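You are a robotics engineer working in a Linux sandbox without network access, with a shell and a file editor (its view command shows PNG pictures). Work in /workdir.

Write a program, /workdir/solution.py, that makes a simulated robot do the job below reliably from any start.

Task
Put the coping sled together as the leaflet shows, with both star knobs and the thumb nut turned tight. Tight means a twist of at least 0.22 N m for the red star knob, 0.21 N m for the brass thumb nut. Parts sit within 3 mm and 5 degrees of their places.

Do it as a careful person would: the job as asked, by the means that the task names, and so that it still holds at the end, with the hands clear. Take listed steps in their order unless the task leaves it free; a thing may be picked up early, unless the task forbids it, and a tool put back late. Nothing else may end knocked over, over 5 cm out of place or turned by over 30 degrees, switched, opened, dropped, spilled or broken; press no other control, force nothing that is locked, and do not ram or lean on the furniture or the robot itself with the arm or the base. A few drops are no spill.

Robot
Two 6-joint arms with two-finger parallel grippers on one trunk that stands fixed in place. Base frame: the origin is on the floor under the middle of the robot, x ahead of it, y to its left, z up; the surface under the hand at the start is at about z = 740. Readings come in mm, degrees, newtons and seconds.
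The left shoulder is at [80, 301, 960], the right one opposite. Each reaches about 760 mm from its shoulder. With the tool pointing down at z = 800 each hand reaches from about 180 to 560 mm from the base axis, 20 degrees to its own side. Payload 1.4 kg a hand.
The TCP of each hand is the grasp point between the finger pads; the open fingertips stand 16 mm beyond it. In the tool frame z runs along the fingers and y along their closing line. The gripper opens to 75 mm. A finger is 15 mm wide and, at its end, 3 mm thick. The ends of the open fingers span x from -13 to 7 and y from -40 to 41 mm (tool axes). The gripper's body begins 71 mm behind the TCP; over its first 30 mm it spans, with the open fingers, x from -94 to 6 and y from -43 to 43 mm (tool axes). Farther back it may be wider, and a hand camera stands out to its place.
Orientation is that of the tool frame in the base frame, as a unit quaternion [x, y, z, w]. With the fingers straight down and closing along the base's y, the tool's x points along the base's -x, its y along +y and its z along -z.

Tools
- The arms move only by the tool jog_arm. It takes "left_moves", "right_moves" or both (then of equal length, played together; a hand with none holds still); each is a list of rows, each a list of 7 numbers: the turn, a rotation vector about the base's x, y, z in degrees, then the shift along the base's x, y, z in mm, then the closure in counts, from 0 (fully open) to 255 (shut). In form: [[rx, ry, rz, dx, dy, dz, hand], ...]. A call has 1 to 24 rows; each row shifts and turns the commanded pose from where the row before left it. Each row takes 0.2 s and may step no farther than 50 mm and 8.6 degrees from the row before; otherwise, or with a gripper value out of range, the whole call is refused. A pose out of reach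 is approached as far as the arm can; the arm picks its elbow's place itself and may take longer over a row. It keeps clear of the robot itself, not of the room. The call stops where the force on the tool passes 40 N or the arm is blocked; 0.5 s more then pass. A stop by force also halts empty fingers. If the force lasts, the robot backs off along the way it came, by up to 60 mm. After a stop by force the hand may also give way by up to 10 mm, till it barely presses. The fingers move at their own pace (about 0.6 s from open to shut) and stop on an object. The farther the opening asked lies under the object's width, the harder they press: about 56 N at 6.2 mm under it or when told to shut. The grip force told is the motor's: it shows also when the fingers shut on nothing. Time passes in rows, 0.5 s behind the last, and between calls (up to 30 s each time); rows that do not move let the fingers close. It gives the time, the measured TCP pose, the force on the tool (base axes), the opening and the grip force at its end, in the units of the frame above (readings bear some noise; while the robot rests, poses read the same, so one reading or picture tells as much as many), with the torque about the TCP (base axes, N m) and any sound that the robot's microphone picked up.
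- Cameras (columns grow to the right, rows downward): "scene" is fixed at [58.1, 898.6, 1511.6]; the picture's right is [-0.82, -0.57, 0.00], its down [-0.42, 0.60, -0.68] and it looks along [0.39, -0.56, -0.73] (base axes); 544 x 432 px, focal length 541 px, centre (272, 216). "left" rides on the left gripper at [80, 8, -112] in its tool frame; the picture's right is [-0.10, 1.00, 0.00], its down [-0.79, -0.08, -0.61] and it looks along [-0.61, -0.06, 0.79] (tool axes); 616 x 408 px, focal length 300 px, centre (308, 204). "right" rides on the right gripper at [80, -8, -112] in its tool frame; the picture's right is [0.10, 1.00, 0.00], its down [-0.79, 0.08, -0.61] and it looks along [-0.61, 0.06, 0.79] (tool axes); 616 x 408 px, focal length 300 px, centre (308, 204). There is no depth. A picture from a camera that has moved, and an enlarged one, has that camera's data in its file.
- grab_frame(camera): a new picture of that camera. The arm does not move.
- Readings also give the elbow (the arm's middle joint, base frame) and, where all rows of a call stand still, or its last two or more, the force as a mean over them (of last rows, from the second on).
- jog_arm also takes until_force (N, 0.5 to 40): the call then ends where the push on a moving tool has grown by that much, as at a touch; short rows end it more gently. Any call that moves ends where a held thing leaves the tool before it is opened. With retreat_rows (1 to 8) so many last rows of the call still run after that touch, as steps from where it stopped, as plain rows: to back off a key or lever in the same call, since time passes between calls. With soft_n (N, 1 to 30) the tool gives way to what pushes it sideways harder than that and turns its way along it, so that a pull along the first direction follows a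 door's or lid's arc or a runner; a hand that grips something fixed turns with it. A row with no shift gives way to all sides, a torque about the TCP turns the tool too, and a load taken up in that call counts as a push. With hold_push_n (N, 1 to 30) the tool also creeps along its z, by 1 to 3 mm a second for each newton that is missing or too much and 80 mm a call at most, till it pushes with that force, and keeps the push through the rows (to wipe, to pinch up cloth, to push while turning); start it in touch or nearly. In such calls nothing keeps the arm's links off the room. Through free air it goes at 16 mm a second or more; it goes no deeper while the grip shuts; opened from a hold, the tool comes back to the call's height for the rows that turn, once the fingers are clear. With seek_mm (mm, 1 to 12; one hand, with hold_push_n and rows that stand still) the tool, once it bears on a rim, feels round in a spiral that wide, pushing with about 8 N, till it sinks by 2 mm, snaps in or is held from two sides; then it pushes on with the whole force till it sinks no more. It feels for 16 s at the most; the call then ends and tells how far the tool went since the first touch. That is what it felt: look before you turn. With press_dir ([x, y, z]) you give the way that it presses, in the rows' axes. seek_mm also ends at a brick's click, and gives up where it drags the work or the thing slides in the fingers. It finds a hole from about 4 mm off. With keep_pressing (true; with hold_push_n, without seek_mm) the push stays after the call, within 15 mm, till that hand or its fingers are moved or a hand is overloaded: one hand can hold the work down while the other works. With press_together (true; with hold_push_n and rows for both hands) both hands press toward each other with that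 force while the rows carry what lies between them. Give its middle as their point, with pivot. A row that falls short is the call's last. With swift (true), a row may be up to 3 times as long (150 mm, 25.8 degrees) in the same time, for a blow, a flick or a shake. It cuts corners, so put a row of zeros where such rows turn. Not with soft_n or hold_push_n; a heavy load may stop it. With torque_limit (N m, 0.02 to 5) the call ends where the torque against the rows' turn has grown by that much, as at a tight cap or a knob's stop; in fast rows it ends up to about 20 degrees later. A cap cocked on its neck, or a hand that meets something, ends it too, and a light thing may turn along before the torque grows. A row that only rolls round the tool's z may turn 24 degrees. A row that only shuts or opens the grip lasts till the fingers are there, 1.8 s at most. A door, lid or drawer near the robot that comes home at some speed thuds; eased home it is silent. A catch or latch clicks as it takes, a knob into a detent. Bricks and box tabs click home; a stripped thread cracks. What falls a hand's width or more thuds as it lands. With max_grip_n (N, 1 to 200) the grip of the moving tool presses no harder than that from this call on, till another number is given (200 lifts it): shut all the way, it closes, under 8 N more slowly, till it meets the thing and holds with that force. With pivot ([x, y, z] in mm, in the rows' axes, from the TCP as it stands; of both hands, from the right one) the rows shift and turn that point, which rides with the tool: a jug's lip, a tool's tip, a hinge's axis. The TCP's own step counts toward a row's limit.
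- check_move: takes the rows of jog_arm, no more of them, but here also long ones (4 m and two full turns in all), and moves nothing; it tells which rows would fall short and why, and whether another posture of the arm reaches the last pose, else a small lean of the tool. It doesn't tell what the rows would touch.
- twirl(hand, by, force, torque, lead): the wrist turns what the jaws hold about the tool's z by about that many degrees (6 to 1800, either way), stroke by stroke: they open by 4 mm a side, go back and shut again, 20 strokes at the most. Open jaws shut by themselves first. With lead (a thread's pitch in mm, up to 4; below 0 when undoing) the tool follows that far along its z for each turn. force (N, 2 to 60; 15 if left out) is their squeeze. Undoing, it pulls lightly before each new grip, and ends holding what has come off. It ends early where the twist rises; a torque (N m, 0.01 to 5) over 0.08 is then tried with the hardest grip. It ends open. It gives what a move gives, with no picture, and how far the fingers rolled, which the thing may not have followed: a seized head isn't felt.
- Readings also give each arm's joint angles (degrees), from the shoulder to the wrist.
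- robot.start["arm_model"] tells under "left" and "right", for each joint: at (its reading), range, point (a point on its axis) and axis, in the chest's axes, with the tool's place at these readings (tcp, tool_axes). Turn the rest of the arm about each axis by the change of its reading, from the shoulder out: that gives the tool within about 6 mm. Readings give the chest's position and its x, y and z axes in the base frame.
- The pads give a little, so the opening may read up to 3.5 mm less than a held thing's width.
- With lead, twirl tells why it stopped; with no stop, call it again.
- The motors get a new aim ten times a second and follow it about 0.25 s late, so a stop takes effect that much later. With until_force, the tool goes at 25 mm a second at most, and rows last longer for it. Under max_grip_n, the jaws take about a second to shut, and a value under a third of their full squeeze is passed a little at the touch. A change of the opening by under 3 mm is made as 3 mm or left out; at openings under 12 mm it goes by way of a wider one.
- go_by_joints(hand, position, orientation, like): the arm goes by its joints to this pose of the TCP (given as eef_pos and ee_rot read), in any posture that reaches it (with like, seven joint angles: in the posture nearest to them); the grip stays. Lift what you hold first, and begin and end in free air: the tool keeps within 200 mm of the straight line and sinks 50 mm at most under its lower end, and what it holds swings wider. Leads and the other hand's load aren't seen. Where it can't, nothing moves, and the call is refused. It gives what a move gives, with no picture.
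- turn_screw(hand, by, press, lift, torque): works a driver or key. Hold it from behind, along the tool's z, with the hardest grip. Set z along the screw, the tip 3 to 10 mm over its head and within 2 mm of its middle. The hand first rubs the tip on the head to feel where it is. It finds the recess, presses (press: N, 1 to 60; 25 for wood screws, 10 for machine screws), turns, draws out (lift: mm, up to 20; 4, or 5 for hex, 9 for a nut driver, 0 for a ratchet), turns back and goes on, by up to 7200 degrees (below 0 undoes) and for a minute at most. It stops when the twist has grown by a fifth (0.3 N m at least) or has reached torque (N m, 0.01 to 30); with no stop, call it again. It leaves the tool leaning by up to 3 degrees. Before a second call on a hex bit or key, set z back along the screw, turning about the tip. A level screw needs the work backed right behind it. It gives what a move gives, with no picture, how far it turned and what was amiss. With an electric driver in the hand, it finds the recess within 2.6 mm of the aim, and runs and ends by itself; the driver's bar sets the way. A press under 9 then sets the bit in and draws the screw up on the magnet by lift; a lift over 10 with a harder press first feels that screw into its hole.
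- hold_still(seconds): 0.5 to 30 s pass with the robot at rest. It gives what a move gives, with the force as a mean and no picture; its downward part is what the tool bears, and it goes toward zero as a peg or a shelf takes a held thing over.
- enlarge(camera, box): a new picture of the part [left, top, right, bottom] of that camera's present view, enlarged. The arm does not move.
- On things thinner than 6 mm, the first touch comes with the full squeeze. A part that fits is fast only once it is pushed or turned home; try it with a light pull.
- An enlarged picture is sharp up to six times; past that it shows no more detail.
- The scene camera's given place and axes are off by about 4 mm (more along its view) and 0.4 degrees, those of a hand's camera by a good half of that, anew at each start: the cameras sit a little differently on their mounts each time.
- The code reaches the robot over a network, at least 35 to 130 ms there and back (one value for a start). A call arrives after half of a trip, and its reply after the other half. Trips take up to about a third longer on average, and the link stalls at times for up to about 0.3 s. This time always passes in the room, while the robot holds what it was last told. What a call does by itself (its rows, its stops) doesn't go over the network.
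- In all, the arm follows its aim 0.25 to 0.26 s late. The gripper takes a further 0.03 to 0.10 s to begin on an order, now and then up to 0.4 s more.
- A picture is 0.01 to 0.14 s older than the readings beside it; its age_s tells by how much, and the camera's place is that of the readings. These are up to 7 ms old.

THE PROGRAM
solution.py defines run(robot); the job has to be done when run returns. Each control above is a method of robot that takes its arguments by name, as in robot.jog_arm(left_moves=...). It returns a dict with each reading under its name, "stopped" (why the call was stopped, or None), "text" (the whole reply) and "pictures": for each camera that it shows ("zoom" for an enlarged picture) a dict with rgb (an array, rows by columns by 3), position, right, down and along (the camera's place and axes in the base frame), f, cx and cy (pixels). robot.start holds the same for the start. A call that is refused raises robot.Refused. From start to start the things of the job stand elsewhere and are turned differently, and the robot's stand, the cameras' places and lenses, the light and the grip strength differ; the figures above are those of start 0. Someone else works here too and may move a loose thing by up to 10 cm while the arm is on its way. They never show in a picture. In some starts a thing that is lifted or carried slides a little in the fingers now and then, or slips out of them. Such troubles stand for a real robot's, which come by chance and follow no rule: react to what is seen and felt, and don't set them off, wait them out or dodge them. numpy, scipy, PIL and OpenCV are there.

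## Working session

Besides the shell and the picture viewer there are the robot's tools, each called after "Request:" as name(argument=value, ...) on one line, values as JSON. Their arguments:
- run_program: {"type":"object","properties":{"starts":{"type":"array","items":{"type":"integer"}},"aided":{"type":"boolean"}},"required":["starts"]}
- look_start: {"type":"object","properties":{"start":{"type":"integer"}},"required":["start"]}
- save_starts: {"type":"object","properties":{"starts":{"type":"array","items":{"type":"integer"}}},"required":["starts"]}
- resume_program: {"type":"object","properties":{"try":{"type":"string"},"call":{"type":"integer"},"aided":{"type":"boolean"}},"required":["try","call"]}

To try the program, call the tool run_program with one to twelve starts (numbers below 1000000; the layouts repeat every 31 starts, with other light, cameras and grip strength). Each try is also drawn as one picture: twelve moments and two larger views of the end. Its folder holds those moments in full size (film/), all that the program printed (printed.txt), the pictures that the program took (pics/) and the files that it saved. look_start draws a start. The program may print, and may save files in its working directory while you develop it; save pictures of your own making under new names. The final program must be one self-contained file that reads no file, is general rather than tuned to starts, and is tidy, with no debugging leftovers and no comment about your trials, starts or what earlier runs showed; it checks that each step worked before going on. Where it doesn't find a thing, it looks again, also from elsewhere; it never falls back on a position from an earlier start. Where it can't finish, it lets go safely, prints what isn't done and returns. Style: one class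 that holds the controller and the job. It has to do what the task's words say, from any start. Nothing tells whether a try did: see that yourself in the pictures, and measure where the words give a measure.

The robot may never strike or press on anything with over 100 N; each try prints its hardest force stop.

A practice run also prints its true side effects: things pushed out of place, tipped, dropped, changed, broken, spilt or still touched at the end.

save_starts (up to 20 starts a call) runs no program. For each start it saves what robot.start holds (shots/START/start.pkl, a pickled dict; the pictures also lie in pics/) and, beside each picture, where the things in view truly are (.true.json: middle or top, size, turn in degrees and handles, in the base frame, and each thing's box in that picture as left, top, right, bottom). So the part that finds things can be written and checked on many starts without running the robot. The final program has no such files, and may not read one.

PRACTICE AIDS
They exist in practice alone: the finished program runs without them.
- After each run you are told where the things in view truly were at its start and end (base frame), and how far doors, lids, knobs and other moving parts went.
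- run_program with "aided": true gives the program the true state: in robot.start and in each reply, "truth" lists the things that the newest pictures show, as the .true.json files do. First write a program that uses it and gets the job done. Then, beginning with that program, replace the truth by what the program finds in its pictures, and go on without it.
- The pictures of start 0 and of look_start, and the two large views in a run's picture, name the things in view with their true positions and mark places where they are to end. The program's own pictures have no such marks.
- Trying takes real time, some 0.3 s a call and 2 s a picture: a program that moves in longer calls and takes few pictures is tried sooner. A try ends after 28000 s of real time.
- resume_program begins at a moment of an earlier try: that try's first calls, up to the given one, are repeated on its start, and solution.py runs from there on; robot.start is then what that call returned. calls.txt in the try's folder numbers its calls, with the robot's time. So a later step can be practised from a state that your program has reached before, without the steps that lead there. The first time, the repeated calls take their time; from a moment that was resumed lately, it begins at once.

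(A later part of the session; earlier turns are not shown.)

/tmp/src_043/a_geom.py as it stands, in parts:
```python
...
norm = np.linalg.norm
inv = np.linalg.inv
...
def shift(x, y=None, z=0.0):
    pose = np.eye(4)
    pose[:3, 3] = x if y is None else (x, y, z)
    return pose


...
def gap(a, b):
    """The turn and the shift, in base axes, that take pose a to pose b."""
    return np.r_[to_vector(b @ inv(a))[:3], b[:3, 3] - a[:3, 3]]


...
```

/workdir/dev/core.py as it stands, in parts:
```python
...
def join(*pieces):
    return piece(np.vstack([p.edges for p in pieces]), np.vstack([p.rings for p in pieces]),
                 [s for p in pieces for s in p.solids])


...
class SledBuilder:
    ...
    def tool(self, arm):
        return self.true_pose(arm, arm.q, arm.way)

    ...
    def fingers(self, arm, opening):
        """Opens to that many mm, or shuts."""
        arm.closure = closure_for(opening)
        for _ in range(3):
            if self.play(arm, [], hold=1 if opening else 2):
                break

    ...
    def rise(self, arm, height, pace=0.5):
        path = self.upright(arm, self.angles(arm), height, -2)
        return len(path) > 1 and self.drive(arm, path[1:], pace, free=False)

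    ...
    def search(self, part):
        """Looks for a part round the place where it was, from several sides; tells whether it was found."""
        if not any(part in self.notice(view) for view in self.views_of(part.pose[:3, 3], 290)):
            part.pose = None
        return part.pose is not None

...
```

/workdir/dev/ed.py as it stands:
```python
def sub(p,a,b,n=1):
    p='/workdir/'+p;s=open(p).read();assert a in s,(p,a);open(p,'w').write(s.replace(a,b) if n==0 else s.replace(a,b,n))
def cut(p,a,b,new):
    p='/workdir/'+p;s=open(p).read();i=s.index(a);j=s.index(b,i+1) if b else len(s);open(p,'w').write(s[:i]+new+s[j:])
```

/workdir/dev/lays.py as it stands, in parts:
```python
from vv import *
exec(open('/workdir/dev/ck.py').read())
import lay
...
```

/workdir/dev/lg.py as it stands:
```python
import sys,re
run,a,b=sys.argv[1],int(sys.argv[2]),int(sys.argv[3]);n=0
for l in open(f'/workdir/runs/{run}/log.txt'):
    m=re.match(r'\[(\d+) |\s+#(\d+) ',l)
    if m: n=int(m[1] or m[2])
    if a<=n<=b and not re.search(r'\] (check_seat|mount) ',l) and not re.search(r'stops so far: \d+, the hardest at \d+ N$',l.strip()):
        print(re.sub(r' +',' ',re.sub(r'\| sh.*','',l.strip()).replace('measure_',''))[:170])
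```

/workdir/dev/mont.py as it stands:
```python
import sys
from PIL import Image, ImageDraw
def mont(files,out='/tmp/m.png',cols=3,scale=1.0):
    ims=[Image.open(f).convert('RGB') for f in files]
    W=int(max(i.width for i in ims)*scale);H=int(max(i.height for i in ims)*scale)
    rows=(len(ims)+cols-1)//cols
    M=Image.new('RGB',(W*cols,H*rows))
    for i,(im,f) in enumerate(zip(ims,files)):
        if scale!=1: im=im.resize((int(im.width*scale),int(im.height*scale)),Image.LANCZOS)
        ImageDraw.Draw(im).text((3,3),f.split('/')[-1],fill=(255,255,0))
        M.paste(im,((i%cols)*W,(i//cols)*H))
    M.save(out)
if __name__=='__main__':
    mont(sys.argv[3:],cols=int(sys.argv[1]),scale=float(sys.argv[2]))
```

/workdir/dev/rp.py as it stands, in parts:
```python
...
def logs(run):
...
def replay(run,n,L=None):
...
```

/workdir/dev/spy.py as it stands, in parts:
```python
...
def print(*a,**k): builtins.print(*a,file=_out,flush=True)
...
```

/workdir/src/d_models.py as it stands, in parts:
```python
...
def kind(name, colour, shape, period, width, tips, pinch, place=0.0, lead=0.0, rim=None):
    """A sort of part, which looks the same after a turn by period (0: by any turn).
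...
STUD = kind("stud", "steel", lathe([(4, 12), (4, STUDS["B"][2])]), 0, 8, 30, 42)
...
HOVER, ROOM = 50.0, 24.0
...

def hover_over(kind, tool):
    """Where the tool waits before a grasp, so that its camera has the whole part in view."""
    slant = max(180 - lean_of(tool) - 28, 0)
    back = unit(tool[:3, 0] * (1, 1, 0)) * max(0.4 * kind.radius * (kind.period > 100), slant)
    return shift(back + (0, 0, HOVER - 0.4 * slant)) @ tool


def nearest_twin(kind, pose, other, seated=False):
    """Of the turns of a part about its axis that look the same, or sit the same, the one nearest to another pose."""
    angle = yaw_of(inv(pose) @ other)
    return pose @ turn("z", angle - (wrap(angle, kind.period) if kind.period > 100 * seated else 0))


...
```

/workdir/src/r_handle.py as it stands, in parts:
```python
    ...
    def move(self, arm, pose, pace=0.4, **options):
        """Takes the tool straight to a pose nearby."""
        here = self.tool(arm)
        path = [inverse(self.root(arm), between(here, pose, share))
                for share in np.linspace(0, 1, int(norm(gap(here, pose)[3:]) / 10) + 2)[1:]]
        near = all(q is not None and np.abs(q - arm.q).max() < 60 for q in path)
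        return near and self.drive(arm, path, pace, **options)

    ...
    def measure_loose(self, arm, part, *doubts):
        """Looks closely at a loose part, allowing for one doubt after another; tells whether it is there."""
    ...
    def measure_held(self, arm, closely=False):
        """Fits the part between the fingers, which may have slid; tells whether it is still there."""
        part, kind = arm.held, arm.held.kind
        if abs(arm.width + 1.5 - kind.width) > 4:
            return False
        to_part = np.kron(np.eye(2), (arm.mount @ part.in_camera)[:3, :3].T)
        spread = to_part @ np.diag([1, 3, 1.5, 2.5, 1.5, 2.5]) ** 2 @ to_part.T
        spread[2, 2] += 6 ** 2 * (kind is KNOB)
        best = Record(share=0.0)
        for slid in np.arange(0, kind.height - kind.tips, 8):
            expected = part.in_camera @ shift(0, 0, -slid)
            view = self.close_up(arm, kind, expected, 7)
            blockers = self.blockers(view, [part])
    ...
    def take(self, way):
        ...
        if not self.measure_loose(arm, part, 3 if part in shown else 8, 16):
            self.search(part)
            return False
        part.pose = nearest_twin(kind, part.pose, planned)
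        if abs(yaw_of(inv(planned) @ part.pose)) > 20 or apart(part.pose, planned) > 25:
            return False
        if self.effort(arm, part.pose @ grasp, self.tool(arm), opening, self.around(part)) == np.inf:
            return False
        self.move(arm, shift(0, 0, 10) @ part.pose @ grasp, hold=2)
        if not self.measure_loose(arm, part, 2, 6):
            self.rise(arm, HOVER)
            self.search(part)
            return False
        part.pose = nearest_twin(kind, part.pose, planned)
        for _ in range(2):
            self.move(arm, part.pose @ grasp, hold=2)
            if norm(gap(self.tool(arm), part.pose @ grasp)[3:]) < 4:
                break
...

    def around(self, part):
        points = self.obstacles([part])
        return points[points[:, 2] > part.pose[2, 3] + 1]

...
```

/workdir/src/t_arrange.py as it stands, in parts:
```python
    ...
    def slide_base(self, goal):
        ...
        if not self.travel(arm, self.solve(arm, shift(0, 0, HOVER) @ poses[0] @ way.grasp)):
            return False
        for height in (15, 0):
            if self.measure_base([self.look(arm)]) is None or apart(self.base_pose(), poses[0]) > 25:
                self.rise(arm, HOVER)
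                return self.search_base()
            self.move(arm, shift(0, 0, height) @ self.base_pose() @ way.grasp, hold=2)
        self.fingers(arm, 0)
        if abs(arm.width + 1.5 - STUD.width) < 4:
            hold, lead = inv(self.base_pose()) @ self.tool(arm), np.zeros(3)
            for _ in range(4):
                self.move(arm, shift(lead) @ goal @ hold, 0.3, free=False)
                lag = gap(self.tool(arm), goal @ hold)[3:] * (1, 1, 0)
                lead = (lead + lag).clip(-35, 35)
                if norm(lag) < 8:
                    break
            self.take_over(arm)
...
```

```bash
cd /workdir && for f in runs/0{39,40,41,42,43,44,45}*/log.txt; do grep -H "measure_held False" $f | cut -c1-170; done; cat src/n_sight.py src/o_plan.py
```

```text
runs/041_start10/log.txt:[872 1235s] measure_held False w 30.1 sh 0.08/0.18 n 7 d [ 1.  -0.2  0.1  1.2 -1.9 -1.6]
runs/041_start10/log.txt:[874 1245s] measure_held False w 29.9 sh 0.11/0.21 n 9 d [ 1.1 -0.8  0.3  1.7 -2.  -0.8]
runs/041_start13/log.txt:[883 1291s] measure_held False w 0.0 sh 0.96/0.95 n 67 d [-0.2  0.3 -6.6  0.2  0.4 -0.4]
runs/041_start2/log.txt:[377 426s] measure_held False w 0.0 sh 0.00/0.03 n 0 d [-0.  -0.  -0.1 -0.4  0.3  0.2]
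runs/041_start9/log.txt:[72 137s] measure_held False w 5.1 sh 0.04/0.14 n 2 d [-2.3 -2.2  0.1  2.5 -1.1 -2.4]
runs/041_start9/log.txt:[87 174s] measure_held False w 0.0 sh 0.06/0.14 n 7 d [-0.  -0.1  0.4 -0.4  0.3 -0. ]
runs/041_start9/log.txt:[105 220s] measure_held False w 0.0 sh 0.05/0.18 n 4 d [-0.4 -0.3 -0.2 -0.3  0.1 -1.7]
runs/041_start9/log.txt:[124 268s] measure_held False w 0.0 sh 0.14/0.30 n 16 d [ 0.1  0.  -0.1 -0.2  0.1 -0.3]
runs/042_start9/log.txt:[434 472s] measure_held False w 0.0 sh 1.00/1.00 n 48 d [-0.1  0.1  0.  -2.2 -1.7 -0.7]
runs/043_start40/log.txt:[657 913s] measure_held False w 0.0 sh 0.81/0.89 n 81 d [ 0.1  0.3  0.7 -1.6  4.4  2.2]
runs/043_start40/log.txt:[667 934s] measure_held False w 0.0 sh 0.91/0.95 n 91 d [-0.1  0.2  0.2 -9.8 12.4  2.9]
runs/043_start40/log.txt:[915 1374s] measure_held False w 0.0 sh 1.00/1.00 n 104 d [-0.2 -0.1  0.  -1.1  1.4  1.6]
runs/043_start40/log.txt:[924 1408s] measure_held False w 0.0 sh 0.99/0.98 n 70 d [-0.4 -0.1  0.  -4.2  0.5  1.7]
runs/043_start40/log.txt:[933 1441s] measure_held False w 0.0 sh 0.85/0.90 n 58 d [-0.2 -0.3  0.  -6.1 -2.2  1.7]
runs/045_start101/log.txt:[294 373s] measure_held False w 25.5 sh 0.10/0.12 n 5 d [ 1.5  2.3 -0.1 -0.8  0.4 -0.6]
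runs/045_start105/log.txt:[73 122s] measure_held False w 5.3 sh 0.15/0.32 n 11 d [ 0.9  4.7 -2.4 -0.2  2.5 -2.1]
runs/045_start77/log.txt:[322 383s] measure_held False w 0.0 sh 1.00/0.99 n 48 d [-0.   0.2  0.  -0.2  0.3  0. ]

    # ------------------------------------------------------------ sight

    def look(self, arm, at=None, margin=8.0):
        """A picture from a hand's camera, enlarged round some points in that camera's frame if they are given."""
        if at is None:
            picture = self.robot.grab_frame(camera=arm.name)["pictures"][arm.name]
        else:
            lens = arm.lens
            pixels = project(lens, at).clip(0, lens.size)
            need = np.ptp(pixels, axis=0) + 2 * margin * lens.f / at[:, 2].mean()
            size = lens.size * np.clip((need / lens.size).max(), 0.2, 1)
            corner = ((pixels.min(0) + pixels.max(0) - size) / 2).clip(0, lens.size - size)
            box = [int(edge) for edge in (*corner, *(corner + size))]
            picture = self.robot.enlarge(camera=arm.name, box=box)["pictures"]["zoom"]
        view = read_picture(picture)
        arm.q = refine(arm.root, arm.q, view.pose @ inv(arm.told_mount), 0.3)
        view.arm, view.q, view.way, view.opening = arm, arm.q, arm.way, arm.width
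        return self.develop(view)

    def develop(self, view):
        """Scales a view's colours by the table's and marks what the hand hides."""
        view.image = view.raw / view.arm.wood
        view.fingers = moved(hand_solids(view.opening), inv(view.arm.mount))
        view.hand = silhouette(view, [body.points for body in view.fingers], int(view.f / 90))
        return view

    def camera(self, view, state=None):
        return self.true_pose(view.arm, view.q, view.way, state) @ view.arm.mount

    def expect(self, view, pose=None):
        """A pose (or the base's) in a view's camera, how the state moves it there, and its covariance."""
        def seen(state):
            return inv(self.camera(view, state)) @ (on_table(*state[:3]) if pose is None else pose)

        expected = seen(self.state)
        rates = self.rates(view.arm, lambda state: to_vector(inv(expected) @ seen(state)))
        joints = rates[:, view.arm.errors[:6]]
        return expected, rates, (rates @ self.covariance @ rates.T + joints @ joints.T * 0.1 ** 2
                                 + np.diag([0.2, 0.2, 0.2, 0.7, 0.7, 0.7]) ** 2)

    def blockers(self, view, but=()):
        """The solids of the hand and of the parts, in a view's camera."""
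        to_camera, bodies = inv(self.camera(view)), list(view.fingers)
        for part in self.parts:
            if part not in but and (part is view.arm.held or part.pose is not None):
                pose = part.in_camera if part is view.arm.held else to_camera @ self.place_of(part)
                bodies += moved(part.kind.shape.solids, pose)
        return bodies

    def place_of(self, part):
        return self.base_pose() @ part.seat if part.mounted else part.pose

    def base_pose(self):
        return on_table(*self.state[:3])

    def fit_base(self, views, start=None):
        """Fits the base and corrects the state by it; gives its pose by this camera, or None."""
        expected, rates, spread = self.expect(views[0])
        reach = 12.0 if start is not None else np.clip(3 * np.sqrt(np.trace(spread[3:, 3:])), 4, 15)
        mounted = [part for part in self.parts if part.mounted]
        found = fit(BASE, "green shade", views, expected, spread, self.blockers(views[0], mounted), reach, start, mounted)
        if found.share < 0.6 or found.count < 25:
            return None
        self.update(rates, to_vector(inv(expected) @ found.pose), spread, found.spread)
        return self.camera(views[0]) @ found.pose

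    def measure_base(self, views, anywhere=False):
        """Fits the base where it was, else a little way off, else wherever the first view shows it."""
        found, covariance = self.fit_base(views), self.covariance.copy()
        if found is None:
            self.doubt_base(12, 6)
            found = self.fit_base(views)
        if found is None and anywhere:
            camera = self.camera(views[0])
            start = match_base(views[0], camera, "wood")[1]
            self.doubt_base(80, 30)
            found = self.fit_base(views, inv(camera) @ start @ turn("z", 180 * (abs(wrap(yaw_of(start) - self.state[2])) > 90)))
        if found is None:
            self.covariance = covariance
        return found

    def calibrate_mount(self, arm):
        """Finds where the camera sits from how the open fingers look."""
        view = self.look(arm, apply(inv(arm.told_mount), [(0, y, z) for y in (-45, 45) for z in (-15, 15)]))
        found = fit(OPEN_FINGERS, "dark", [view], inv(arm.told_mount), np.diag([0.1, 0.1, 0.1, 3, 3, 3]) ** 2, (), 6)
        if found.share > 0.7:
            arm.mount = inv(found.pose)

    def find_base(self, views):
        """Finds the base in survey views, and with it the errors of both arms."""
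        matches = sorted(((*match_base(view, self.camera(view)), view) for view in views), key=lambda m: -m[0])
        matches = [(inv(self.camera(view)) @ pose, view) for score, pose, view in matches if score > 0.3]
        if not matches:
            return False
        pose = self.camera(matches[0][1]) @ matches[0][0]
        self.state[:3] = *pose[:2, 3], yaw_of(pose)
        self.doubt_base(60, 10)
        used, covariance = [], self.covariance
        for start, view in matches:
            expected, _, spread = self.expect(view)
            start = start @ turn("z", 180 * (abs(yaw_of(inv(expected) @ start)) > 90))
            known = np.trace(spread[3:, 3:]) < 25
            if known or norm(gap(expected, start)[3:]) < 130:
                if self.fit_base([view], None if known else start) is not None:
                    used.append(view)
        if self.lettering(used, 180) > self.lettering(used, 0):
            self.state[2] += 180
        self.covariance = covariance
        used = [view for view in used if self.fit_base([view]) is not None]
        return all(any(view.arm is arm for view in used) for arm in self.arms.values())

    def doubt_base(self, shifted, turned):
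        """Allows for the base having moved by about so much."""
        self.covariance[:3, :3] += np.diag([shifted, shifted, turned]) ** 2

    def lettering(self, views, yaw):
        """How patchy the base looks where its name is printed, were it turned by that yaw."""
        values = []
        for view in views:
            pixels = project(view, apply(inv(self.camera(view)) @ self.base_pose() @ turn("z", yaw), LETTERING))
            shown = in_frame(view, pixels) & (sample(view.hand.astype(np.float32), pixels) == 0)
            steps = np.abs(np.diff(np.log(sample(view.image, pixels)[..., 0] + 0.04), axis=1))
            values += list(steps[shown[:, 1:] & shown[:, :-1]])
        return np.mean(values) if values else 0.0

    # ------------------------------------------------------------ room to move

    def furniture(self):
        return np.vstack([apply(pose, points) for pose, points in self.fixtures.values()])

    def obstacles(self, but=(), fixed=True):
        """Points on everything that stands on the table, or on the parts alone."""
        clouds = [apply(self.base_pose(), BASE_SKIN)] * (self.base and fixed) + [self.furniture()] * fixed
        clouds += [apply(self.place_of(part), part.kind.skin) for part in self.parts
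                   if part.pose is not None and part not in but]
        return np.vstack(clouds + [np.zeros((0, 3))])

    def clearance(self, arm, angles, opening, points, load=()):
        """How far the arm, and a load given as solids in the tool's frame, stay from some points."""
        frames = joint_frames(self.root(arm), angles)
        local = apply(inv(frames[-1]), points)
        room = distance(local[(np.abs(local - (0, 0, -70)) < 190).all(1)], [*hand_solids(opening), *WRIST, *load])
        tall = points[points[:, 2] > TABLE + 60]
        for a, b in ((frames[2][:3, 3], frames[3][:3, 3]), (frames[3][:3, 3], frames[4][:3, 3])):
            share = np.clip((tall - a) @ (b - a) / ((b - a) @ (b - a)), 0, 1)
            room = min(room, norm(tall - a - np.outer(share, b - a), axis=1).min(initial=200) - 55)
        lowest = min(apply(frames[-1], body.points)[:, 2].min() for body in HOUSING + WRIST)
        return min(room, lowest - TABLE)

    def load_of(self, arm):
        return moved(arm.held.kind.shape.solids, arm.mount @ arm.held.in_camera) if arm.held else []

    def upright(self, arm, angles, rise, spare=4.0):
        """Joint angles along a straight rise of the tool, as far as the joints can follow it with an angle to spare."""
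        pose, path = forward(self.root(arm), angles), [angles]
        spare = min(spare, self.room_in_joints(arm, angles) - 1)
        for dz in np.linspace(0, rise, int(rise / 12) + 2)[1:] if rise > 0 else ():
            q = inverse(self.root(arm), shift(0, 0, dz) @ pose)
            if q is None or self.room_in_joints(arm, q) < spare:
                break
            path.append(q)
        return path

    def route(self, arm, goal):
        """The lowest way to some joint angles, up, across and down, that keeps clear of everything.

        Where the tool cannot rise straight up far enough, the shoulder lifts it on the way across.
        """
        here, points, load = self.angles(arm), self.obstacles(), self.load_of(arm)
        heights = [forward(self.root(arm), q)[2, 3] for q in (here, goal)]
        levels = [0, *(level for level in TABLE + np.arange(70, 271, 25) if level > min(heights))]
        best = (-np.inf, None)
        for level, lift in [*product(levels, [0]), *product([TABLE + 170], (8, 16, 24, 32))]:
            up, down = (self.upright(arm, q, level - z) for q, z in zip((here, goal), heights))
            bends = np.linspace(up[-1], down[-1], 6)[[1, 4]] - (0, lift, 0, 0, 0, 0)
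            across = [up[-1], *(bends.clip(JOINT_LOW, JOINT_HIGH) if lift else ()), down[-1]]
            room = ROOM
            for q in subdivided(across, 2.5):
                lowest = min(apply(forward(self.root(arm), q), body.points)[:, 2].min() for body in FINGERS[1] + load)
                room = min(room, lowest - TABLE, self.clearance(arm, q, arm.width, points, load))
                if room <= best[0]:
                    break
            if room > best[0] + 0.5:
                best = room, up[1:] + across[1:-1] + down[::-1]
            if room >= ROOM:
                break
        return best[1] if best[0] > 4 else None

    def travel(self, arm, goal):
        """Goes to some joint angles, if there are any, once the other arm is out of the way."""
        if goal is None:
            return False
        for other in self.arms.values():
            if other is not arm and not other.parked:
                self.park(other)
        if arm.parked:
            self.take_over(arm)  # a stop of the other arm has reset this one's command too
        arm.parked = False
        return self.follow(arm, goal)

    def follow(self, arm, goal):
        for _ in range(3):
            path = self.route(arm, goal)
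            if path is not None and self.drive(arm, path):
                return True
            self.rise(arm, 30)
        return False

    def rise(self, arm, height, pace=0.5):
        path = self.upright(arm, self.angles(arm), height, -2)
        return len(path) > 1 and self.drive(arm, path[1:], pace, free=False)

    def park(self, arm):
        side = SIDE[arm.name]
        arm.parked = self.follow(arm, inverse(self.root(arm), tool_pose([250, side * 480, 980], side * 40)))
```

```bash
cd /workdir && python3 dev/lg.py 045_start105 60 90; python3 dev/lg.py 045_start77 312 326; python3 dev/lg.py 043_start37 50 90; ls runs/045_start105/f00{69,70,71,72,73}* runs/045_start77/f03{17,18,19,20,21,22}* 2>/dev/null
```

```text
[61 107s] loose sh 1.00/0.99 n 75 d [ 0.2 -0.3 2.3 -1.1 -3.3 2.5]
[61 107s] choose guard l t15 c2.8
True [ [573. 283. 743.] 92 h 180 to [381. 89. 752.] 99
[65 115s] loose sh 1.00/1.00 n 140 d [-0.1 0.3 0. 2.3 0.1 2.4]
[67 118s] loose sh 1.00/1.00 n 122 d [ 0.2 0.1 -0. 2.3 0.9 1.4]
[73 122s] held False w 5.3 sh 0.15/0.32 n 11 d [ 0.9 4.7 -2.4 -0.2 2.5 -2.1]
[75 125s] take False
[75 125s] choose guard l t15k15 c7.3
True [ [572. 278. 742.] 92 h 180 to [381. 89. 752.] 99
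[78 127s] loose sh 0.92/0.96 n 133 d [-0.4 0.5 -0. 1.3 0.6 1.5]
[80 134s] loose sh 0.89/1.00 n 87 d [-0.4 0.1 0.1 1.7 2. 0.8]
[83 136s] held True w 5.3 sh 1.00/0.99 n 102 d [-0.3 -0. 0.1 1.6 0.6 -1. ]
[88 138s] held True w 5.3 sh 1.00/0.94 n 146 d [-0.1 0.2 -0.1 -0.3 -0. -0.3]
[88 138s] take True
[90 143s] held True w 5.3 sh 1.00/0.99 n 101 d [-0.1 0.1 -0.1 -0.1 -0.1 -0.2]
[314 370s] inspect [ 0.3 -0.4 0. -0.2 -0.1 0.9] sh 0.90/0.76 n 43 d [ 0.3 -0.4 0. -0.2 -0.1 0.9]
[314 370s] choose washer l t25 c4.1
True [ [539. 5. 757.] 0 h 315 to [444. 262. 794.] -21
[317 375s] loose sh 1.00/0.97 n 48 d [-0.1 0.1 0. -0.2 0.2 0.3]
[319 378s] loose sh 1.00/0.99 n 48 d [-0. 0.2 0. -0.2 0.3 0. ]
[322 383s] held False w 0.0 sh 1.00/0.99 n 48 d [-0. 0.2 0. -0.2 0.3 0. ]
[324 385s] take False
[324 385s] choose washer l t25 c4.2
True [ [540. 5. 757.] 0 h 345 to [444. 262. 794.] -51
[50 79s] search_base True [480.6 154.7 -87.3]
[50 79s] slide_base True [480.6 154.7 -87.3] wanted [483. 155.] -86
[50 79s] plan_slide [0. 0. 0.] 0 parts
[50 79s] choose guard l t25 c22.0 relay
True [ [617. 376. 742.] -118 h 180 to [490. 520. 740.] -90
[53 92s] loose sh 1.00/0.98 n 151 d [0.3 0.4 0. 1.6 0. 1.3]
[55 95s] loose sh 1.00/1.00 n 130 d [ 0.2 0.2 0.2 1.5 -1.3 1.7]
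[59 98s] held True w 5.2 sh 0.85/0.60 n 100 d [ 0.1 1.9 -0.3 -0. 0.3 2. ]
#60 jog_arm: stopped in row 6 (left hand): the held thing left the tool; the commanded pose is now the measured one
[64 106s] search chip guard [631. 372. 743.]
[64 106s] choose guard l t35 c25.2 relay
True [ [631. 372. 743.] -116 h 180 to [490. 520. 740.] -90
[67 115s] loose sh 1.00/1.00 n 161 d [ 0.1 0.3 -0.1 2.2 -0.7 1.2]
[69 118s] loose sh 1.00/1.00 n 139 d [ 0. 0.4 0.2 1.4 -0.3 1.8]
[72 121s] held True w 5.2 sh 1.00/0.99 n 113 d [0.5 0.3 0.1 0.4 2.5 0.7]
#73 jog_arm: stopped in row 5 (left hand): the held thing left the tool; the commanded pose is now the measured one
[78 129s] search chip guard [633. 370. 742.]
[78 129s] choose guard l t35 c25.0 relay
True [ [633. 370. 742.] -119 h 180 to [490. 520. 740.] -90
[81 138s] loose sh 1.00/1.00 n 163 d [ 0.2 0.3 -0.1 1.6 -0.3 1.2]
[83 142s] loose sh 1.00/1.00 n 138 d [ 0. 0.4 0.2 1.9 -0.9 1.7]
[86 145s] held True w 5.2 sh 1.00/0.99 n 123 d [ 0. -0. -0. 0.1 0. 0.1]
runs/045_start105/f0071_guard.jpg
runs/045_start105/f0072_guard.jpg
runs/045_start105/f0073_guard.jpg
runs/045_start77/f0317_washer.jpg
runs/045_start77/f0319_washer.jpg
```

```bash
cd /workdir && cat > /tmp/a.py <<'E'
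import sys; sys.path.insert(0,'/workdir/dev')
from rp import *
import shutil
for run,ns in (('045_start105',(65,67,71,72,73)),('045_start77',(317,319,326,327))):
    L=logs(run)
    for n in ns:
        if n not in L: continue
        S,v=replay(run,n,L); a=v.arm
        print(run,n, 'tool',S.tool(a)[:3,3], 'w',a.width,L[n]['file'])
E
dev/py /tmp/a.py; sed -n 66,75p runs/045_start105/calls.txt;  sed -n 318,327p runs/045_start77/calls.txt; python3 dev/mont.py 3 0.8 runs/045_start105/f0067_guard.jpg runs/045_start105/f0071_guard.jpg runs/045_start105/f0073_guard.jpg runs/045_start77/f0317_washer.jpg runs/045_start77/f0319_washer.jpg runs/045_start77/f0327_washer.jpg
```

```text
045_start105 65 tool [559.22 339.09 829.83] w 26.4 /workdir/runs/045_start105/pics/078_zoom.png
045_start105 67 tool [564.08 299.36 799.37] w 26.4 /workdir/runs/045_start105/pics/080_zoom.png
045_start105 71 tool [569.29 298.54 787.8 ] w 5.3 /workdir/runs/045_start105/pics/085_zoom.png
045_start105 72 tool [569.3  298.54 787.81] w 5.3 /workdir/runs/045_start105/pics/086_zoom.png
045_start105 73 tool [569.29 298.54 787.81] w 5.3 /workdir/runs/045_start105/pics/087_zoom.png
045_start77 317 tool [533.41   6.17 821.24] w 48.6 /workdir/runs/045_start77/pics/350_zoom.png
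045_start77 319 tool [534.67   8.1  780.67] w 48.6 /workdir/runs/045_start77/pics/353_zoom.png
045_start77 326 tool [538.51   6.12 828.29] w 48.4 /workdir/runs/045_start77/pics/360_left.png
045_start77 327 tool [538.15   6.87 827.74] w 48.4 /workdir/runs/045_start77/pics/361_zoom.png
66 117.5 s jog_arm
67 117.6 s enlarge
68 119.3 s jog_arm
69 120.7 s jog_arm
70 121.9 s jog_arm
71 122.0 s enlarge
72 122.1 s enlarge
73 122.3 s enlarge
74 123.4 s jog_arm
75 125.2 s jog_arm
318 377.9 s jog_arm
319 377.9 s enlarge
320 379.9 s jog_arm
321 381.4 s jog_arm
322 382.6 s jog_arm
323 383.8 s jog_arm
324 385.3 s jog_arm
325 387.8 s jog_arm
326 387.9 s grab_frame
327 388.5 s enlarge
```

```bash
cd /workdir && cat > solution.py <<'E'
def show(t,r): print(t,r['clock'],r['left_eef_pos'],r['left_joint angles'],r['left_contact_force'],r['left_torque'],r['left_width'],r['stopped'])
def run(robot):
    show('start',robot.start)
    for i in range(3): show('still',robot.jog_arm(left_moves=[[0,0,0,0,0,0,91]]*2))
    for c in (110,130,150,255): show('close%d'%c,robot.jog_arm(left_moves=[[0,0,0,0,0,0,c]]*2))
E
echo ok
```

```text
ok
```

Request:
resume_program(try="045_start101", call=292)

```text
start 101: the program ran to its end; ended at 380 s after 7 calls; force stops 0; side effects: none; picture: runs/050_start101/film.png
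truly, at the start (base frame, mm): green sled base middle [489.0, 16.0, 787.0], turned -97.0 degrees; cherry fence block middle [429.0, 220.0, 749.0], turned -88.0 degrees; black spacer middle [292.0, 123.0, 747.0], turned 54.0 degrees; thick steel washer middle [496.0, -165.0, 759.0], turned -67.0 degrees; cherry fence block middle [317.0, 273.0, 749.0], turned -92.0 degrees; black spacer middle [441.0, -361.0, 747.0], turned 107.0 degrees; thick steel washer middle [519.0, -220.0, 759.0], turned -67.0 degrees; blue clamp bar middle [370.0, 453.0, 745.0], turned -85.0 degrees; walnut grip middle [379.0, -215.0, 775.0], turned 77.0 degrees; orange chip guard middle [499.0, 400.0, 761.0], turned -123.0 degrees; red star knob middle [663.0, -236.0, 752.0], turned 83.0 degrees; red star knob middle [506.0, -428.0, 752.0], turned 160.0 degrees; brass thumb nut middle [323.0, -167.0, 748.0], turned -170.0 degrees; peg board middle [508.0, -193.0, 751.0], turned -67.0 degrees; leaflet middle [697.0, 52.0, 873.0], turned -90.0 degrees
truly, at the end (base frame, mm): green sled base middle [411.0, 38.0, 787.0], turned -97.0 degrees; cherry fence block middle [412.0, 134.0, 761.0], turned -97.0 degrees; black spacer middle [411.0, 134.0, 777.0], turned 56.0 degrees; thick steel washer middle [495.0, -167.0, 759.0], turned -65.0 degrees; cherry fence block middle [399.0, 40.0, 761.0], turned -97.0 degrees; thick steel washer middle [519.0, -221.0, 759.0], turned -67.0 degrees; blue clamp bar middle [405.0, 87.0, 789.0], turned 83.0 degrees; walnut grip middle [379.0, -215.0, 775.0], turned 77.0 degrees; orange chip guard middle [472.0, 31.0, 773.0], turned -97.0 degrees; red star knob middle [663.0, -236.0, 752.0], turned 83.0 degrees; red star knob middle [506.0, -428.0, 752.0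], turned 160.0 degrees; brass thumb nut middle [323.0, -167.0, 748.0], turned -170.0 degrees; peg board middle [507.0, -195.0, 751.0], turned -66.0 degrees; leaflet middle [697.0, 52.0, 873.0], turned -90.0 degrees
start 371.8 [485.4, -173.5, 787.6] [49.1, 72.2, 0.0, 40.2, 29.2, 97.6, 14.6] [-0.4, 0.3, -4.7] [0.07, 0.01, 0.13] 48.3 None
still 372.9 [485.6, -173.7, 788.0] [49.1, 72.2, 0.0, 40.2, 29.2, 97.6, 14.6] [-0.7, 0.0, -3.8] [0.08, 0.05, 0.12] 48.3 None
still 373.9 [485.6, -173.6, 788.3] [49.1, 72.2, 0.0, 40.2, 29.2, 97.6, 14.6] [-0.4, 0.2, -4.3] [0.09, 0.02, 0.14] 48.3 None
still 374.9 [485.7, -173.8, 788.7] [49.1, 72.2, 0.0, 40.1, 29.2, 97.6, 14.6] [0.2, -0.8, -3.8] [0.07, -0.01, 0.15] 48.3 None
close110 376.1 [485.6, -174.3, 789.3] [49.1, 72.1, 0.0, 40.1, 29.2, 97.6, 14.6] [0.4, -1.0, -4.1] [0.04, 0.06, 0.1] 42.1 None
close130 377.4 [487.2, -176.1, 794.7] [49.1, 71.8, 0.0, 40.0, 29.0, 97.7, 14.6] [3.6, -2.9, -2.7] [0.07, 0.0, 0.05] 37.3 None
close150 378.6 [488.0, -177.2, 795.7] [49.1, 71.8, 0.0, 39.8, 28.8, 97.7, 14.6] [8.2, -9.0, -2.7] [0.12, 0.09, 0.03] 31.3 None
close255 379.8 [488.2, -177.6, 797.5] [49.1, 71.6, 0.0, 39.8, 28.8, 97.7, 14.6] [5.0, -4.8, -2.4] [0.06, 0.01, 0.09] 0.0 None
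```

```bash
cd /workdir && cat > /tmp/a.py <<'E'
import re,glob
for d in sorted(glob.glob('/workdir/runs/045_*')):
    L=[l for l in open(d+'/log.txt')]
    C={int(l.split()[0]):l.split()[-1] for l in open(d+'/calls.txt')}
    last=None;kind=None;out=[]
    for l in L:
        m=re.match(r'\[(\d+) (\d+)s\] (\w+) ?(.*)',l)
        if not m: continue
        n,w,r=int(m[1]),m[3],m[4]
        if w=='choose': kind=' '.join(r.split()[:3])
        if w=='measure_loose': last=n
        elif w=='measure_held' and last is not None:
            k=0
            while C.get(last+1+k)=='jog_arm': k+=1
            if k>2: out.append('%s@%d k%d %s'%(kind,n,k,r[:24]+r[r.index(' d ['):]))
            last=None
        elif w!='measure_loose': last=None
    print(d[-8:],*out,sep='\n   ')
E
python3 /tmp/a.py
```

```text
start101
   washer l t35@294 k3 False w 25.5 sh 0.10/0.1 d [ 1.5  2.3 -0.1 -0.8  0.4 -0.6]
start105
   guard l t15@48 k3 True w 5.3 sh 1.00/1.00  d [-0.  -0.1  0.   0.1 -0.  -0.1]
   guard l t15@73 k3 False w 5.3 sh 0.15/0.32 d [ 0.9  4.7 -2.4 -0.2  2.5 -2.1]
_start62
   spacer l t35@202 k3 True w 18.4 sh 1.00/1.00 d [ 0.1  0.2  0.  -0.2  3.1 -0.7]
   bar l t15@235 k3 True w 29.2 sh 1.00/0.98 d [ 0.3  0.3  0.1 -1.1 -0.6  0.6]
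   nut r t50@842 k3 True w 27.2 sh 0.72/0.54 d [-0.2  0.2  0.   0.8  0.6 -0. ]
_start63
   nut l t35@852 k3 True w 27.6 sh 0.96/0.92 d [ 0.3  0.3  0.  -1.   0.9 -0.2]
_start64
   knob l t25@414 k3 True w 36.2 sh 1.00/1.00 d [ 0.1  0.3 -0.3 -0.8  0.4 -0.1]
_start67
   grip l t35@878 k3 True w 31.1 sh 1.00/1.00 d [0.4 0.3 0.  0.5 0.3 0.3]
_start68
   guard l t25@83 k3 True w 5.2 sh 1.00/1.00  d [-0.1 -0.1 -0.1 -0.5  2.   0.3]
   washer l t35@371 k3 True w 26.7 sh 1.00/0.99 d [-0.1 -0.1 -0.   0.8  1.1  0.3]
_start69
   nut l t35@870 k3 True w 27.9 sh 0.95/0.95 d [ 0.2  0.3  0.   0.6 -0.3  1.5]
_start71
   spacer l t25@287 k3 True w 18.2 sh 1.00/1.00 d [ 0.1  0.2  0.  -0.3  0.8 -0.4]
   washer l t35@407 k3 True w 26.3 sh 1.00/1.00 d [-0.2 -0.1  0.   0.4 -0.4 -0.2]
   washer l t15@462 k3 True w 25.5 sh 1.00/1.00 d [-0.2 -0.  -0.   0.9 -1.3  0.2]
   knob r t45@716 k3 True w 36.1 sh 0.85/0.92 d [ 0.1 -0.   0.3 -0.8  0.9  0.3]
   knob l t15@736 k3 True w 36.4 sh 0.94/0.83 d [ 0.6  0.1  1.   1.7 -0.5  0.3]
   grip r t65@962 k3 True w 31.1 sh 0.95/0.94 d [ 0.  -0.1  0.   0.2  0.   0. ]
   nut r t25@1018 k3 True w 28.0 sh 1.00/1.00 d [-0.2 -0.   0.  -0.4  0.3  0.5]
_start77
   washer l t25@322 k6 False w 0.0 sh 1.00/0.99 d [-0.   0.2  0.  -0.2  0.3  0. ]
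   knob r t45@599 k3 True w 36.5 sh 0.85/0.94 d [ 0.1 -0.   0.2 -0.8  0.9  0.3]
_start94
_start97
   guard l t15@61 k3 True w 5.3 sh 1.00/1.00  d [ 0.2  0.1 -0.3  0.9  3.6  0.3]
```

```bash
cd /workdir && cp -r src /tmp/src_045 && cat > /tmp/e.py <<'E'
import sys; sys.path.insert(0,'/workdir/dev')
from ed import *
p='/workdir/src/r_handle.py'
cut(p,'''        self.move(arm, shift(0, 0, 10) @ part.pose @ grasp, hold=2)
        if not self.measure_loose(arm, part, 2, 6):''','''    def around(self, part):''','''        if not self.reach_for(arm, part, grasp):
            self.rise(arm, HOVER)
            self.search(part)
            return False
        before = self.tool(arm)
        self.fingers(arm, 0)
        if not fits_between(kind, arm.width):
            self.fingers(arm, opening)
            self.rise(arm, HOVER)
            return False
        arm.held = part
        part.spread = part.spread + np.diag([1, 0.3, 2, 1, 1.5, 0.5]) ** 2 * (9 if way.skew else 1)
        for tool in (self.tool(arm), before):  # the hand may move as it shuts, without the part or with it
            part.in_camera = inv(tool @ arm.mount) @ part.pose @ swing
            if self.measure_held(arm):
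                break
        part.pose = None
        self.rise(arm, HOVER)
        return self.measure_held(arm, closely=True)

    def reach_for(self, arm, part, grasp):
        """Brings the open fingers round a part, anew from above if they land beside the mark; tells whether it is there."""
        lead, first = np.zeros(3), part.pose
        for tries in range(3):
            if tries:
                self.rise(arm, 25)
            for height in (10, 0):
                self.move(arm, shift(lead + (0, 0, height)) @ part.pose @ grasp, hold=2)
                if not self.measure_loose(arm, part, 2, 6) and height:
                    return False
                part.pose = nearest_twin(part.kind, part.pose, first)
            miss = gap(self.tool(arm), part.pose @ grasp)[3:]
            if norm(miss) < 4 + tries:
                break
            lead += 0.6 * miss
        return True

''')
sub(p,'''        if abs(arm.width + 1.5 - kind.width) > 4:
            return False''','''        if not fits_between(kind, arm.width):
            return False''')
sub('/workdir/src/t_arrange.py','if abs(arm.width + 1.5 - STUD.width) < 4:','if fits_between(STUD, arm.width):')
sub('/workdir/src/d_models.py','''def hover_over(''','''def fits_between(kind, opening):
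    """Whether shut fingers read the opening that they have on that kind of part."""
    return abs(opening + 1.5 - kind.width) < 4


def hover_over(''')
E
cat dev/ed.py; python3 /tmp/e.py && sed -n '/def take(self/,/def let_go/p' src/r_handle.py; cat src/a_geom.py src/s_screw.py
```

```text
def sub(p,a,b,n=1):
    p='/workdir/'+p;s=open(p).read();assert a in s,(p,a);open(p,'w').write(s.replace(a,b) if n==0 else s.replace(a,b,n))
def cut(p,a,b,new):
    p='/workdir/'+p;s=open(p).read();i=s.index(a);j=s.index(b,i+1) if b else len(s);open(p,'w').write(s[:i]+new+s[j:])
"""Assembles the coping sled with two soft arms, guided by the cameras on the hands.

Lengths are in mm and angles in degrees; a pose is a 4 x 4 matrix.
"""
from contextlib import suppress
from itertools import product

import cv2
import numpy as np
from scipy import ndimage
from scipy.linalg import block_diag
from scipy.spatial import ConvexHull, cKDTree
from scipy.spatial.transform import Rotation

norm = np.linalg.norm
inv = np.linalg.inv
TABLE = 740.0


class Record:
    """A bundle of named values."""

    def __init__(self, **values):
        self.__dict__.update(values)


# ---------------------------------------------------------------- poses

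def shift(x, y=None, z=0.0):
    pose = np.eye(4)
    pose[:3, 3] = x if y is None else (x, y, z)
    return pose


def turn(axis, angle):
    c, s = np.cos(np.radians(angle)), np.sin(np.radians(angle))
    i, j = {"x": (1, 2), "y": (2, 0), "z": (0, 1)}[axis]
    pose = np.eye(4)
    pose[i, i], pose[i, j], pose[j, i], pose[j, j] = c, -s, s, c
    return pose


def from_vector(v):
    """Pose of [rotation vector, shift]."""
    pose = shift(v[3:])
    pose[:3, :3] = cv2.Rodrigues(np.radians(np.asarray(v[:3], float)))[0]
    return pose


def to_vector(pose):
    return np.r_[Rotation.from_matrix(pose[:3, :3]).as_rotvec(degrees=True), pose[:3, 3]]


def apply(pose, points):
    return np.asarray(points, float) @ pose[:3, :3].T + pose[:3, 3]


def gap(a, b):
    """The turn and the shift, in base axes, that take pose a to pose b."""
    return np.r_[to_vector(b @ inv(a))[:3], b[:3, 3] - a[:3, 3]]


def on_table(x, y, yaw=0.0, z=0.0):
    return shift(x, y, TABLE + z) @ turn("z", yaw)


def yaw_of(pose):
    return np.degrees(np.arctan2(pose[1, 0] - pose[0, 1], pose[0, 0] + pose[1, 1]))


def lean_of(pose):
    return np.degrees(np.arccos(np.clip(pose[2, 2], -1, 1)))


def levelled(pose):
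    return shift(pose[:3, 3]) @ turn("z", yaw_of(pose))


def apart(a, b):
    """The distance between two poses along the table."""
    return norm(a[:2, 3] - b[:2, 3])


def wrap(angle, period=360.0):
    return (angle + period / 2) % period - period / 2


def unit(v):
    return v / np.maximum(norm(v, axis=-1, keepdims=True), 1e-9)


def between(a, b, share):
    """The pose that share of the way from a to b."""
    step = to_vector(inv(a) @ b)
    return a @ from_vector(step * share)


# ---------------------------------------------------------------- arm kinematics

SIDE = {"left": 1, "right": -1}
DOWN = turn("y", 180)
WRIST_TO_TCP = np.array([44.0, 0.0, 166.3])
UPPER_ARM, FOREARM = 264.0, np.hypot(245.0, 60.0)
ELBOW_BEND = np.degrees(np.arctan2(60.0, 245.0))
JOINT_LOW = np.array([-110.0, -20, 22, -85, -80, -115])
JOINT_HIGH = np.array([110.0, 112, 160, 85, 80, 115])
LEAD_ROOM = 2.5
FRICTION = np.array([0.42, 1.75, 0.95, 1.05, 1.05, 0.85])
STIFFNESS = np.array([1.1, 0.7, 0.6, 0.14, 0.14, 0.14])  # N m for each degree that a joint trails
# An arm's errors: six joint offsets, six joints' play, two sags, and the lean and shift of its root.
ERROR_MEAN = np.array([0, 0.8, 0, 0, 0, 0, 0.19, 0.08, 0.04, 0.11, 0.18, 0.11, 0.2, 1.3, 0, -1, 0, 0, 0])
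ERROR_SPREAD = np.array([0.4, 0.5, 1.2, 2.5, 2.5, 3, *[0.04] * 6, 0.3, 0.4, 0.2, 0.3, 20, 20, 20])


def joint_frames(root, q):
    """Frames of the six joints (swing, shoulder, elbow, pitch, roll, spin) and of the tool."""
    frames = [root @ turn("z", q[0])]
    for offset, axis, angle in (((20, 0, 0), "y", q[1]), ((0, 0, UPPER_ARM), "y", q[2] - 90),
                                ((245, 0, 60), "y", q[3] - 90), ((0, 0, -74), "x", q[4]),
                                ((0, 0, 0), "z", q[5])):
        frames.append(frames[-1] @ shift(*offset) @ turn(axis, angle))
    return frames + [frames[-1] @ DOWN @ shift(WRIST_TO_TCP)]


def forward(root, q):
    return joint_frames(root, q)[-1]


def inverse(root, pose):
    """Joint angles for a tool pose, elbow up; None beyond the arm's length."""
    pose = inv(root) @ pose
    wrist = apply(pose, -WRIST_TO_TCP)
    swing = np.degrees(np.arctan2(wrist[1], wrist[0]))
    m = turn("z", -swing) @ pose @ DOWN
    pitch = np.arctan2(m[0, 2], m[2, 2])
    roll, spin = np.degrees([np.arcsin(np.clip(-m[1, 2], -1, 1)), np.arctan2(m[1, 0], m[1, 1])])
    out, up = np.hypot(*wrist[:2]) - 20 + 74 * np.sin(pitch), wrist[2] + 74 * np.cos(pitch)
    cosine = (out ** 2 + up ** 2 - UPPER_ARM ** 2 - FOREARM ** 2) / (2 * UPPER_ARM * FOREARM)
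    if abs(cosine) > 1:
        return None
    bend = np.arccos(cosine)
    lift = np.degrees(np.arctan2(out, up) - np.arctan2(FOREARM * np.sin(bend), UPPER_ARM + FOREARM * cosine))
    elbow = np.degrees(bend) + ELBOW_BEND
    return np.array([swing, lift, elbow, np.degrees(pitch) + 180 - lift - elbow, roll, spin])


def jacobian(root, q):
    """The tool's turn (degrees) and shift (mm) in base axes for one degree of each joint."""
    frames = joint_frames(root, q)
    axes = np.array([frame[:3, axis] for frame, axis in zip(frames, (2, 1, 1, 1, 0, 2))])
    levers = frames[-1][:3, 3] - np.array([frame[:3, 3] for frame in frames[:6]])
    return np.vstack([axes.T, np.radians(np.cross(axes, levers)).T])


def tool_pose(point, yaw, tilt=0.0):
    """Fingers down at a point; tilt swings the fingertips forward, away from the camera."""
    return shift(point) @ turn("z", yaw) @ turn("y", -tilt) @ DOWN


def tool_reading(reply, hand):
    pose = shift(reply[hand + "_eef_pos"])
    pose[:3, :3] = Rotation.from_quat(reply[hand + "_ee_rot"]).as_matrix()
    return pose


def refine(root, q, pose, doubt=0.04):
    """Joint angles that agree best with both the rounded joint readings and the pose reading."""
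    rates = jacobian(root, q) / 0.05
    return q + np.linalg.solve(rates.T @ rates + np.eye(6) / doubt ** 2, rates.T @ gap(forward(root, q), pose) / 0.05)


def weight_on_joints(q):
    """How the arm's weight on the shoulder and on the wrist's pitch differs from the usual."""
    return np.sin(np.radians(q[1])) - 0.7, np.sin(np.radians(q[1] + q[2] + q[3])) - 0.26


def friction_scale(q):
    """The shoulder's friction grows with its load."""
    return np.array([1, 0.66 + 0.58 * np.sin(np.radians(q[1])), 1, 1, 1, 1])


def subdivided(path, step):
    """Joint angles along a path, at most a step apart."""
    return np.vstack([np.linspace(a, b, int(np.abs(b - a).max() / step) + 1, endpoint=False)
                      for a, b in zip(path, path[1:])] + [path[-1]])


def timed(root, path, pace):
    """Joint angles for each row along a path, with a gentle start and end."""
    path = subdivided(path, 8)
    poses = [forward(root, q) for q in path]
    steps = np.array([gap(a, b) for a, b in zip(poses, poses[1:])])
    rows = np.r_[0, np.cumsum(np.maximum(norm(steps[:, :3], axis=1) / 7.5, norm(steps[:, 3:], axis=1) / 42) + 1e-6)]
    count = int(rows[-1] / pace + min(2.5, 1 + 3 * rows[-1] / pace))
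    speed = np.minimum(1, np.minimum(np.arange(count) + 1, count - np.arange(count) - 0.4) / 2.0)
    times = np.cumsum(speed) / speed.sum() * rows[-1]
    return np.array([np.interp(times, rows, joint) for joint in path.T]).T

    # ------------------------------------------------------------ screwing

    def hold_on(self, way, height, yaw):
        """The tool's pose on a threaded part at a height over its seat, with the hand at a yaw of the room."""
        return shift(apply(self.base_pose() @ way.seat, (0, 0, height))) @ grasp_on(way.kind, yaw, way.tilt)

    def plan_strokes(self, part, seat):
        """The arm, the tilt and the range of yaw that turn a part in the fewest strokes, or None."""
        points, ways = self.obstacles([part]), []
        points = points[points[:, 2] > TABLE + seat[2, 3] + 1]
        for arm, tilt in product(self.arms.values(), TILTS):
            way = Record(arm=arm, tilt=tilt, kind=part.kind, seat=seat)
            free = [self.effort(arm, self.hold_on(way, -2, yaw), self.hold_on(way, 20, yaw), part.kind.width + 18,
                                points, 6) < np.inf for yaw in range(0, 360, 6)]
            for (run,) in ndimage.find_objects(ndimage.label(free * 2)[0]):
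                sweep, middle = (run.stop - run.start - 1) * 6, (run.start + run.stop - 1) * 3
                if sweep >= 54:
                    ways.append(Record(**vars(way), cost=720 / (sweep - 18) + TILTS[tilt] + arm.parked,
                                       start=middle + sweep / 2, middle=middle, end=middle - sweep / 2))
        return min(ways, key=lambda way: way.cost, default=None)

    def hand_yaw(self, way):
        return way.middle + wrap(yaw_of(self.tool(way.arm) @ inv(self.hold_on(way, 0, way.middle))))

    def orbit(self, way, height, yaw, **options):
        """Takes the hand round a stud to a yaw, and to its hold on a part at a height."""
        arm, start = way.arm, self.hand_yaw(way)
        level = self.tool(arm)[2, 3] - self.hold_on(way, 0, start)[2, 3]
        poses = [self.hold_on(way, level + (height - level) * min(4 * share, 1), start + (yaw - start) * share)
                 for share in np.linspace(0, 1, int(abs(yaw - start) / 8) + 2)[1:]]
        path = [inverse(self.root(arm), pose) for pose in poses]
        return all(q is not None for q in path) and self.drive(arm, path, hold=2, **options)

    def twist(self, way, bearing):
        """The likeliest torque about the stud, from how far the joints trail their commands beyond their friction."""
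        arm = way.arm
        rates = self.levers(arm, apply(self.base_pose() @ way.seat, (0, 0, 10)))
        motion = np.linalg.solve(rates, (0, 0, -1, 0, 0, 0))
        sliding = np.sign(motion) * (np.abs(motion) > 0.08)
        torques = STIFFNESS * (arm.command - arm.q - self.trail(arm, arm.q, sliding, bearing))
        doubts = STIFFNESS * np.where(sliding, (0.3, 0.9, 0.7, 0.4, 0.4, 0.15), arm.friction[:, 1])
        loads = rates.T * np.r_[0.2, 0.2, 1, np.degrees([2.5, 2.5, 4]) / 1000]
        return -loads[:, 2] @ np.linalg.solve(loads @ loads.T + np.diag(doubts ** 2), torques)

    def stroke(self, way, height, yaw):
        """Turns a gripped part on from a yaw; tells whether the twist has risen to tight.

        Near the seat the steps get ever smaller, and the hand bears down so that the base does not turn along.
        """
        twists, step, bearing, tight = [0.0], 5, BEARING * (height < NEAR_SEAT), False
        while yaw > way.end and not tight:
            step = min(step, yaw - way.end)
            yaw, height = yaw - step, height - step * PITCH / 360
            guard = {"torque_limit": 0.35} if step > 20 else {}
            if not self.orbit(way, height - 3 * (not bearing), yaw, free=False, bearing=bearing, **guard):
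                yaw, step = min(self.hand_yaw(way), yaw + step - 1), 5
                continue
            twists.append(self.twist(way, bearing))
            tight = np.mean(twists[-2:]) > TIGHT or min(twists[-6:]) > 0.85 * TIGHT
            step = 4 if max(twists[-2:]) > 0.5 * TIGHT else np.clip(16 * height, 14, 72)
        if bearing:
            self.drive(way.arm, [self.angles(way.arm)], free=False)
        return tight

    def screw_down(self, part, seat):
        """Turns a part that sits on its thread, stroke by stroke; tells whether it got tight."""
        way, height, turned, opening, yaw = None, 7.0, 0.0, part.kind.width + 18, self.state[2]
        while turned < 14 * 360:
            if way is None:
                way = self.plan_strokes(part, seat)
                if way is None:
                    return False
                way.arm.closure = closure_for(opening)
                if not self.travel(way.arm, self.solve(way.arm, self.hold_on(way, height + 13, way.middle))):
                    return False
            miss = self.inspect(way.arm, part, seat, [height], 2 if turned else 4)
            if miss is None:
                self.rise(way.arm, 30)
                way, miss, turned = None, self.review(part, seat), turned + 360
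                if miss is None:
                    return False
                height, yaw = miss[5], self.state[2]
                continue
            # A base that is held down turns along only under much more than the twist that is asked.
            tight = height < NEAR_SEAT and wrap(yaw - self.state[2]) > 6
            height, yaw = miss[5], self.state[2]
            if not tight:
                lobe = yaw_of(self.base_pose() @ seat) + miss[2] + 90
                start = way.start - 5 - (way.start - 5 - lobe) % 36 * (part.kind is KNOB)
                self.orbit(way, height, start + 5)
                self.orbit(way, height, start)  # going the stroke's way with open fingers shows the joints' own friction
                self.fingers(way.arm, 0)
                risen = self.stroke(way, height, start)
                sweep = start - self.hand_yaw(way)
                self.fingers(way.arm, opening)
                self.doubt_base(1.5, 2)
                # Late in a stroke the hand may be off the axis, which feels like a twist: a new grip has to confirm it.
                tight, turned = risen and sweep < 60, turned + max(sweep, 90)
            if tight:
                self.rise(way.arm, 30)
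                if self.measure_base([self.look(way.arm)], anywhere=True) is None:
                    self.search_base()
                return True
        return FalseTraceback (most recent call last):
  File "/tmp/e.py", line 4, in <module>
    cut(p,'''        self.move(arm, shift(0, 0, 10) @ part.pose @ grasp, hold=2)
    ~~~^^^^^^^^^^^^^^^^^^^^^^^^^^^^^^^^^^^^^^^^^^^^^^^^^^^^^^^^^^^^^^^^^^^^^^^^^
            if not self.measure_loose(arm, part, 2, 6):''','''    def around(self, part):''','''        if not self.reach_for(arm, part, grasp):
            ^^^^^^^^^^^^^^^^^^^^^^^^^^^^^^^^^^^^^^^^^^^^^^^^^^^^^^^^^^^^^^^^^^^^^^^^^^^^^^^^^^^^^^^^^^^^^^^^^^^^^^^^^^^^^^^^^^^^^^^^^^^^^^^^^^^^
    ...<35 lines>...
    
    
    ''')
    ^^^^
  File "/workdir/dev/ed.py", line 4, in cut
    p='/workdir/'+p;s=open(p).read();i=s.index(a);j=s.index(b,i+1) if b else len(s);open(p,'w').write(s[:i]+new+s[j:])
                      ~~~~^^^
FileNotFoundError: [Errno 2] No such file or directory: '/workdir//workdir/src/r_handle.py'
```

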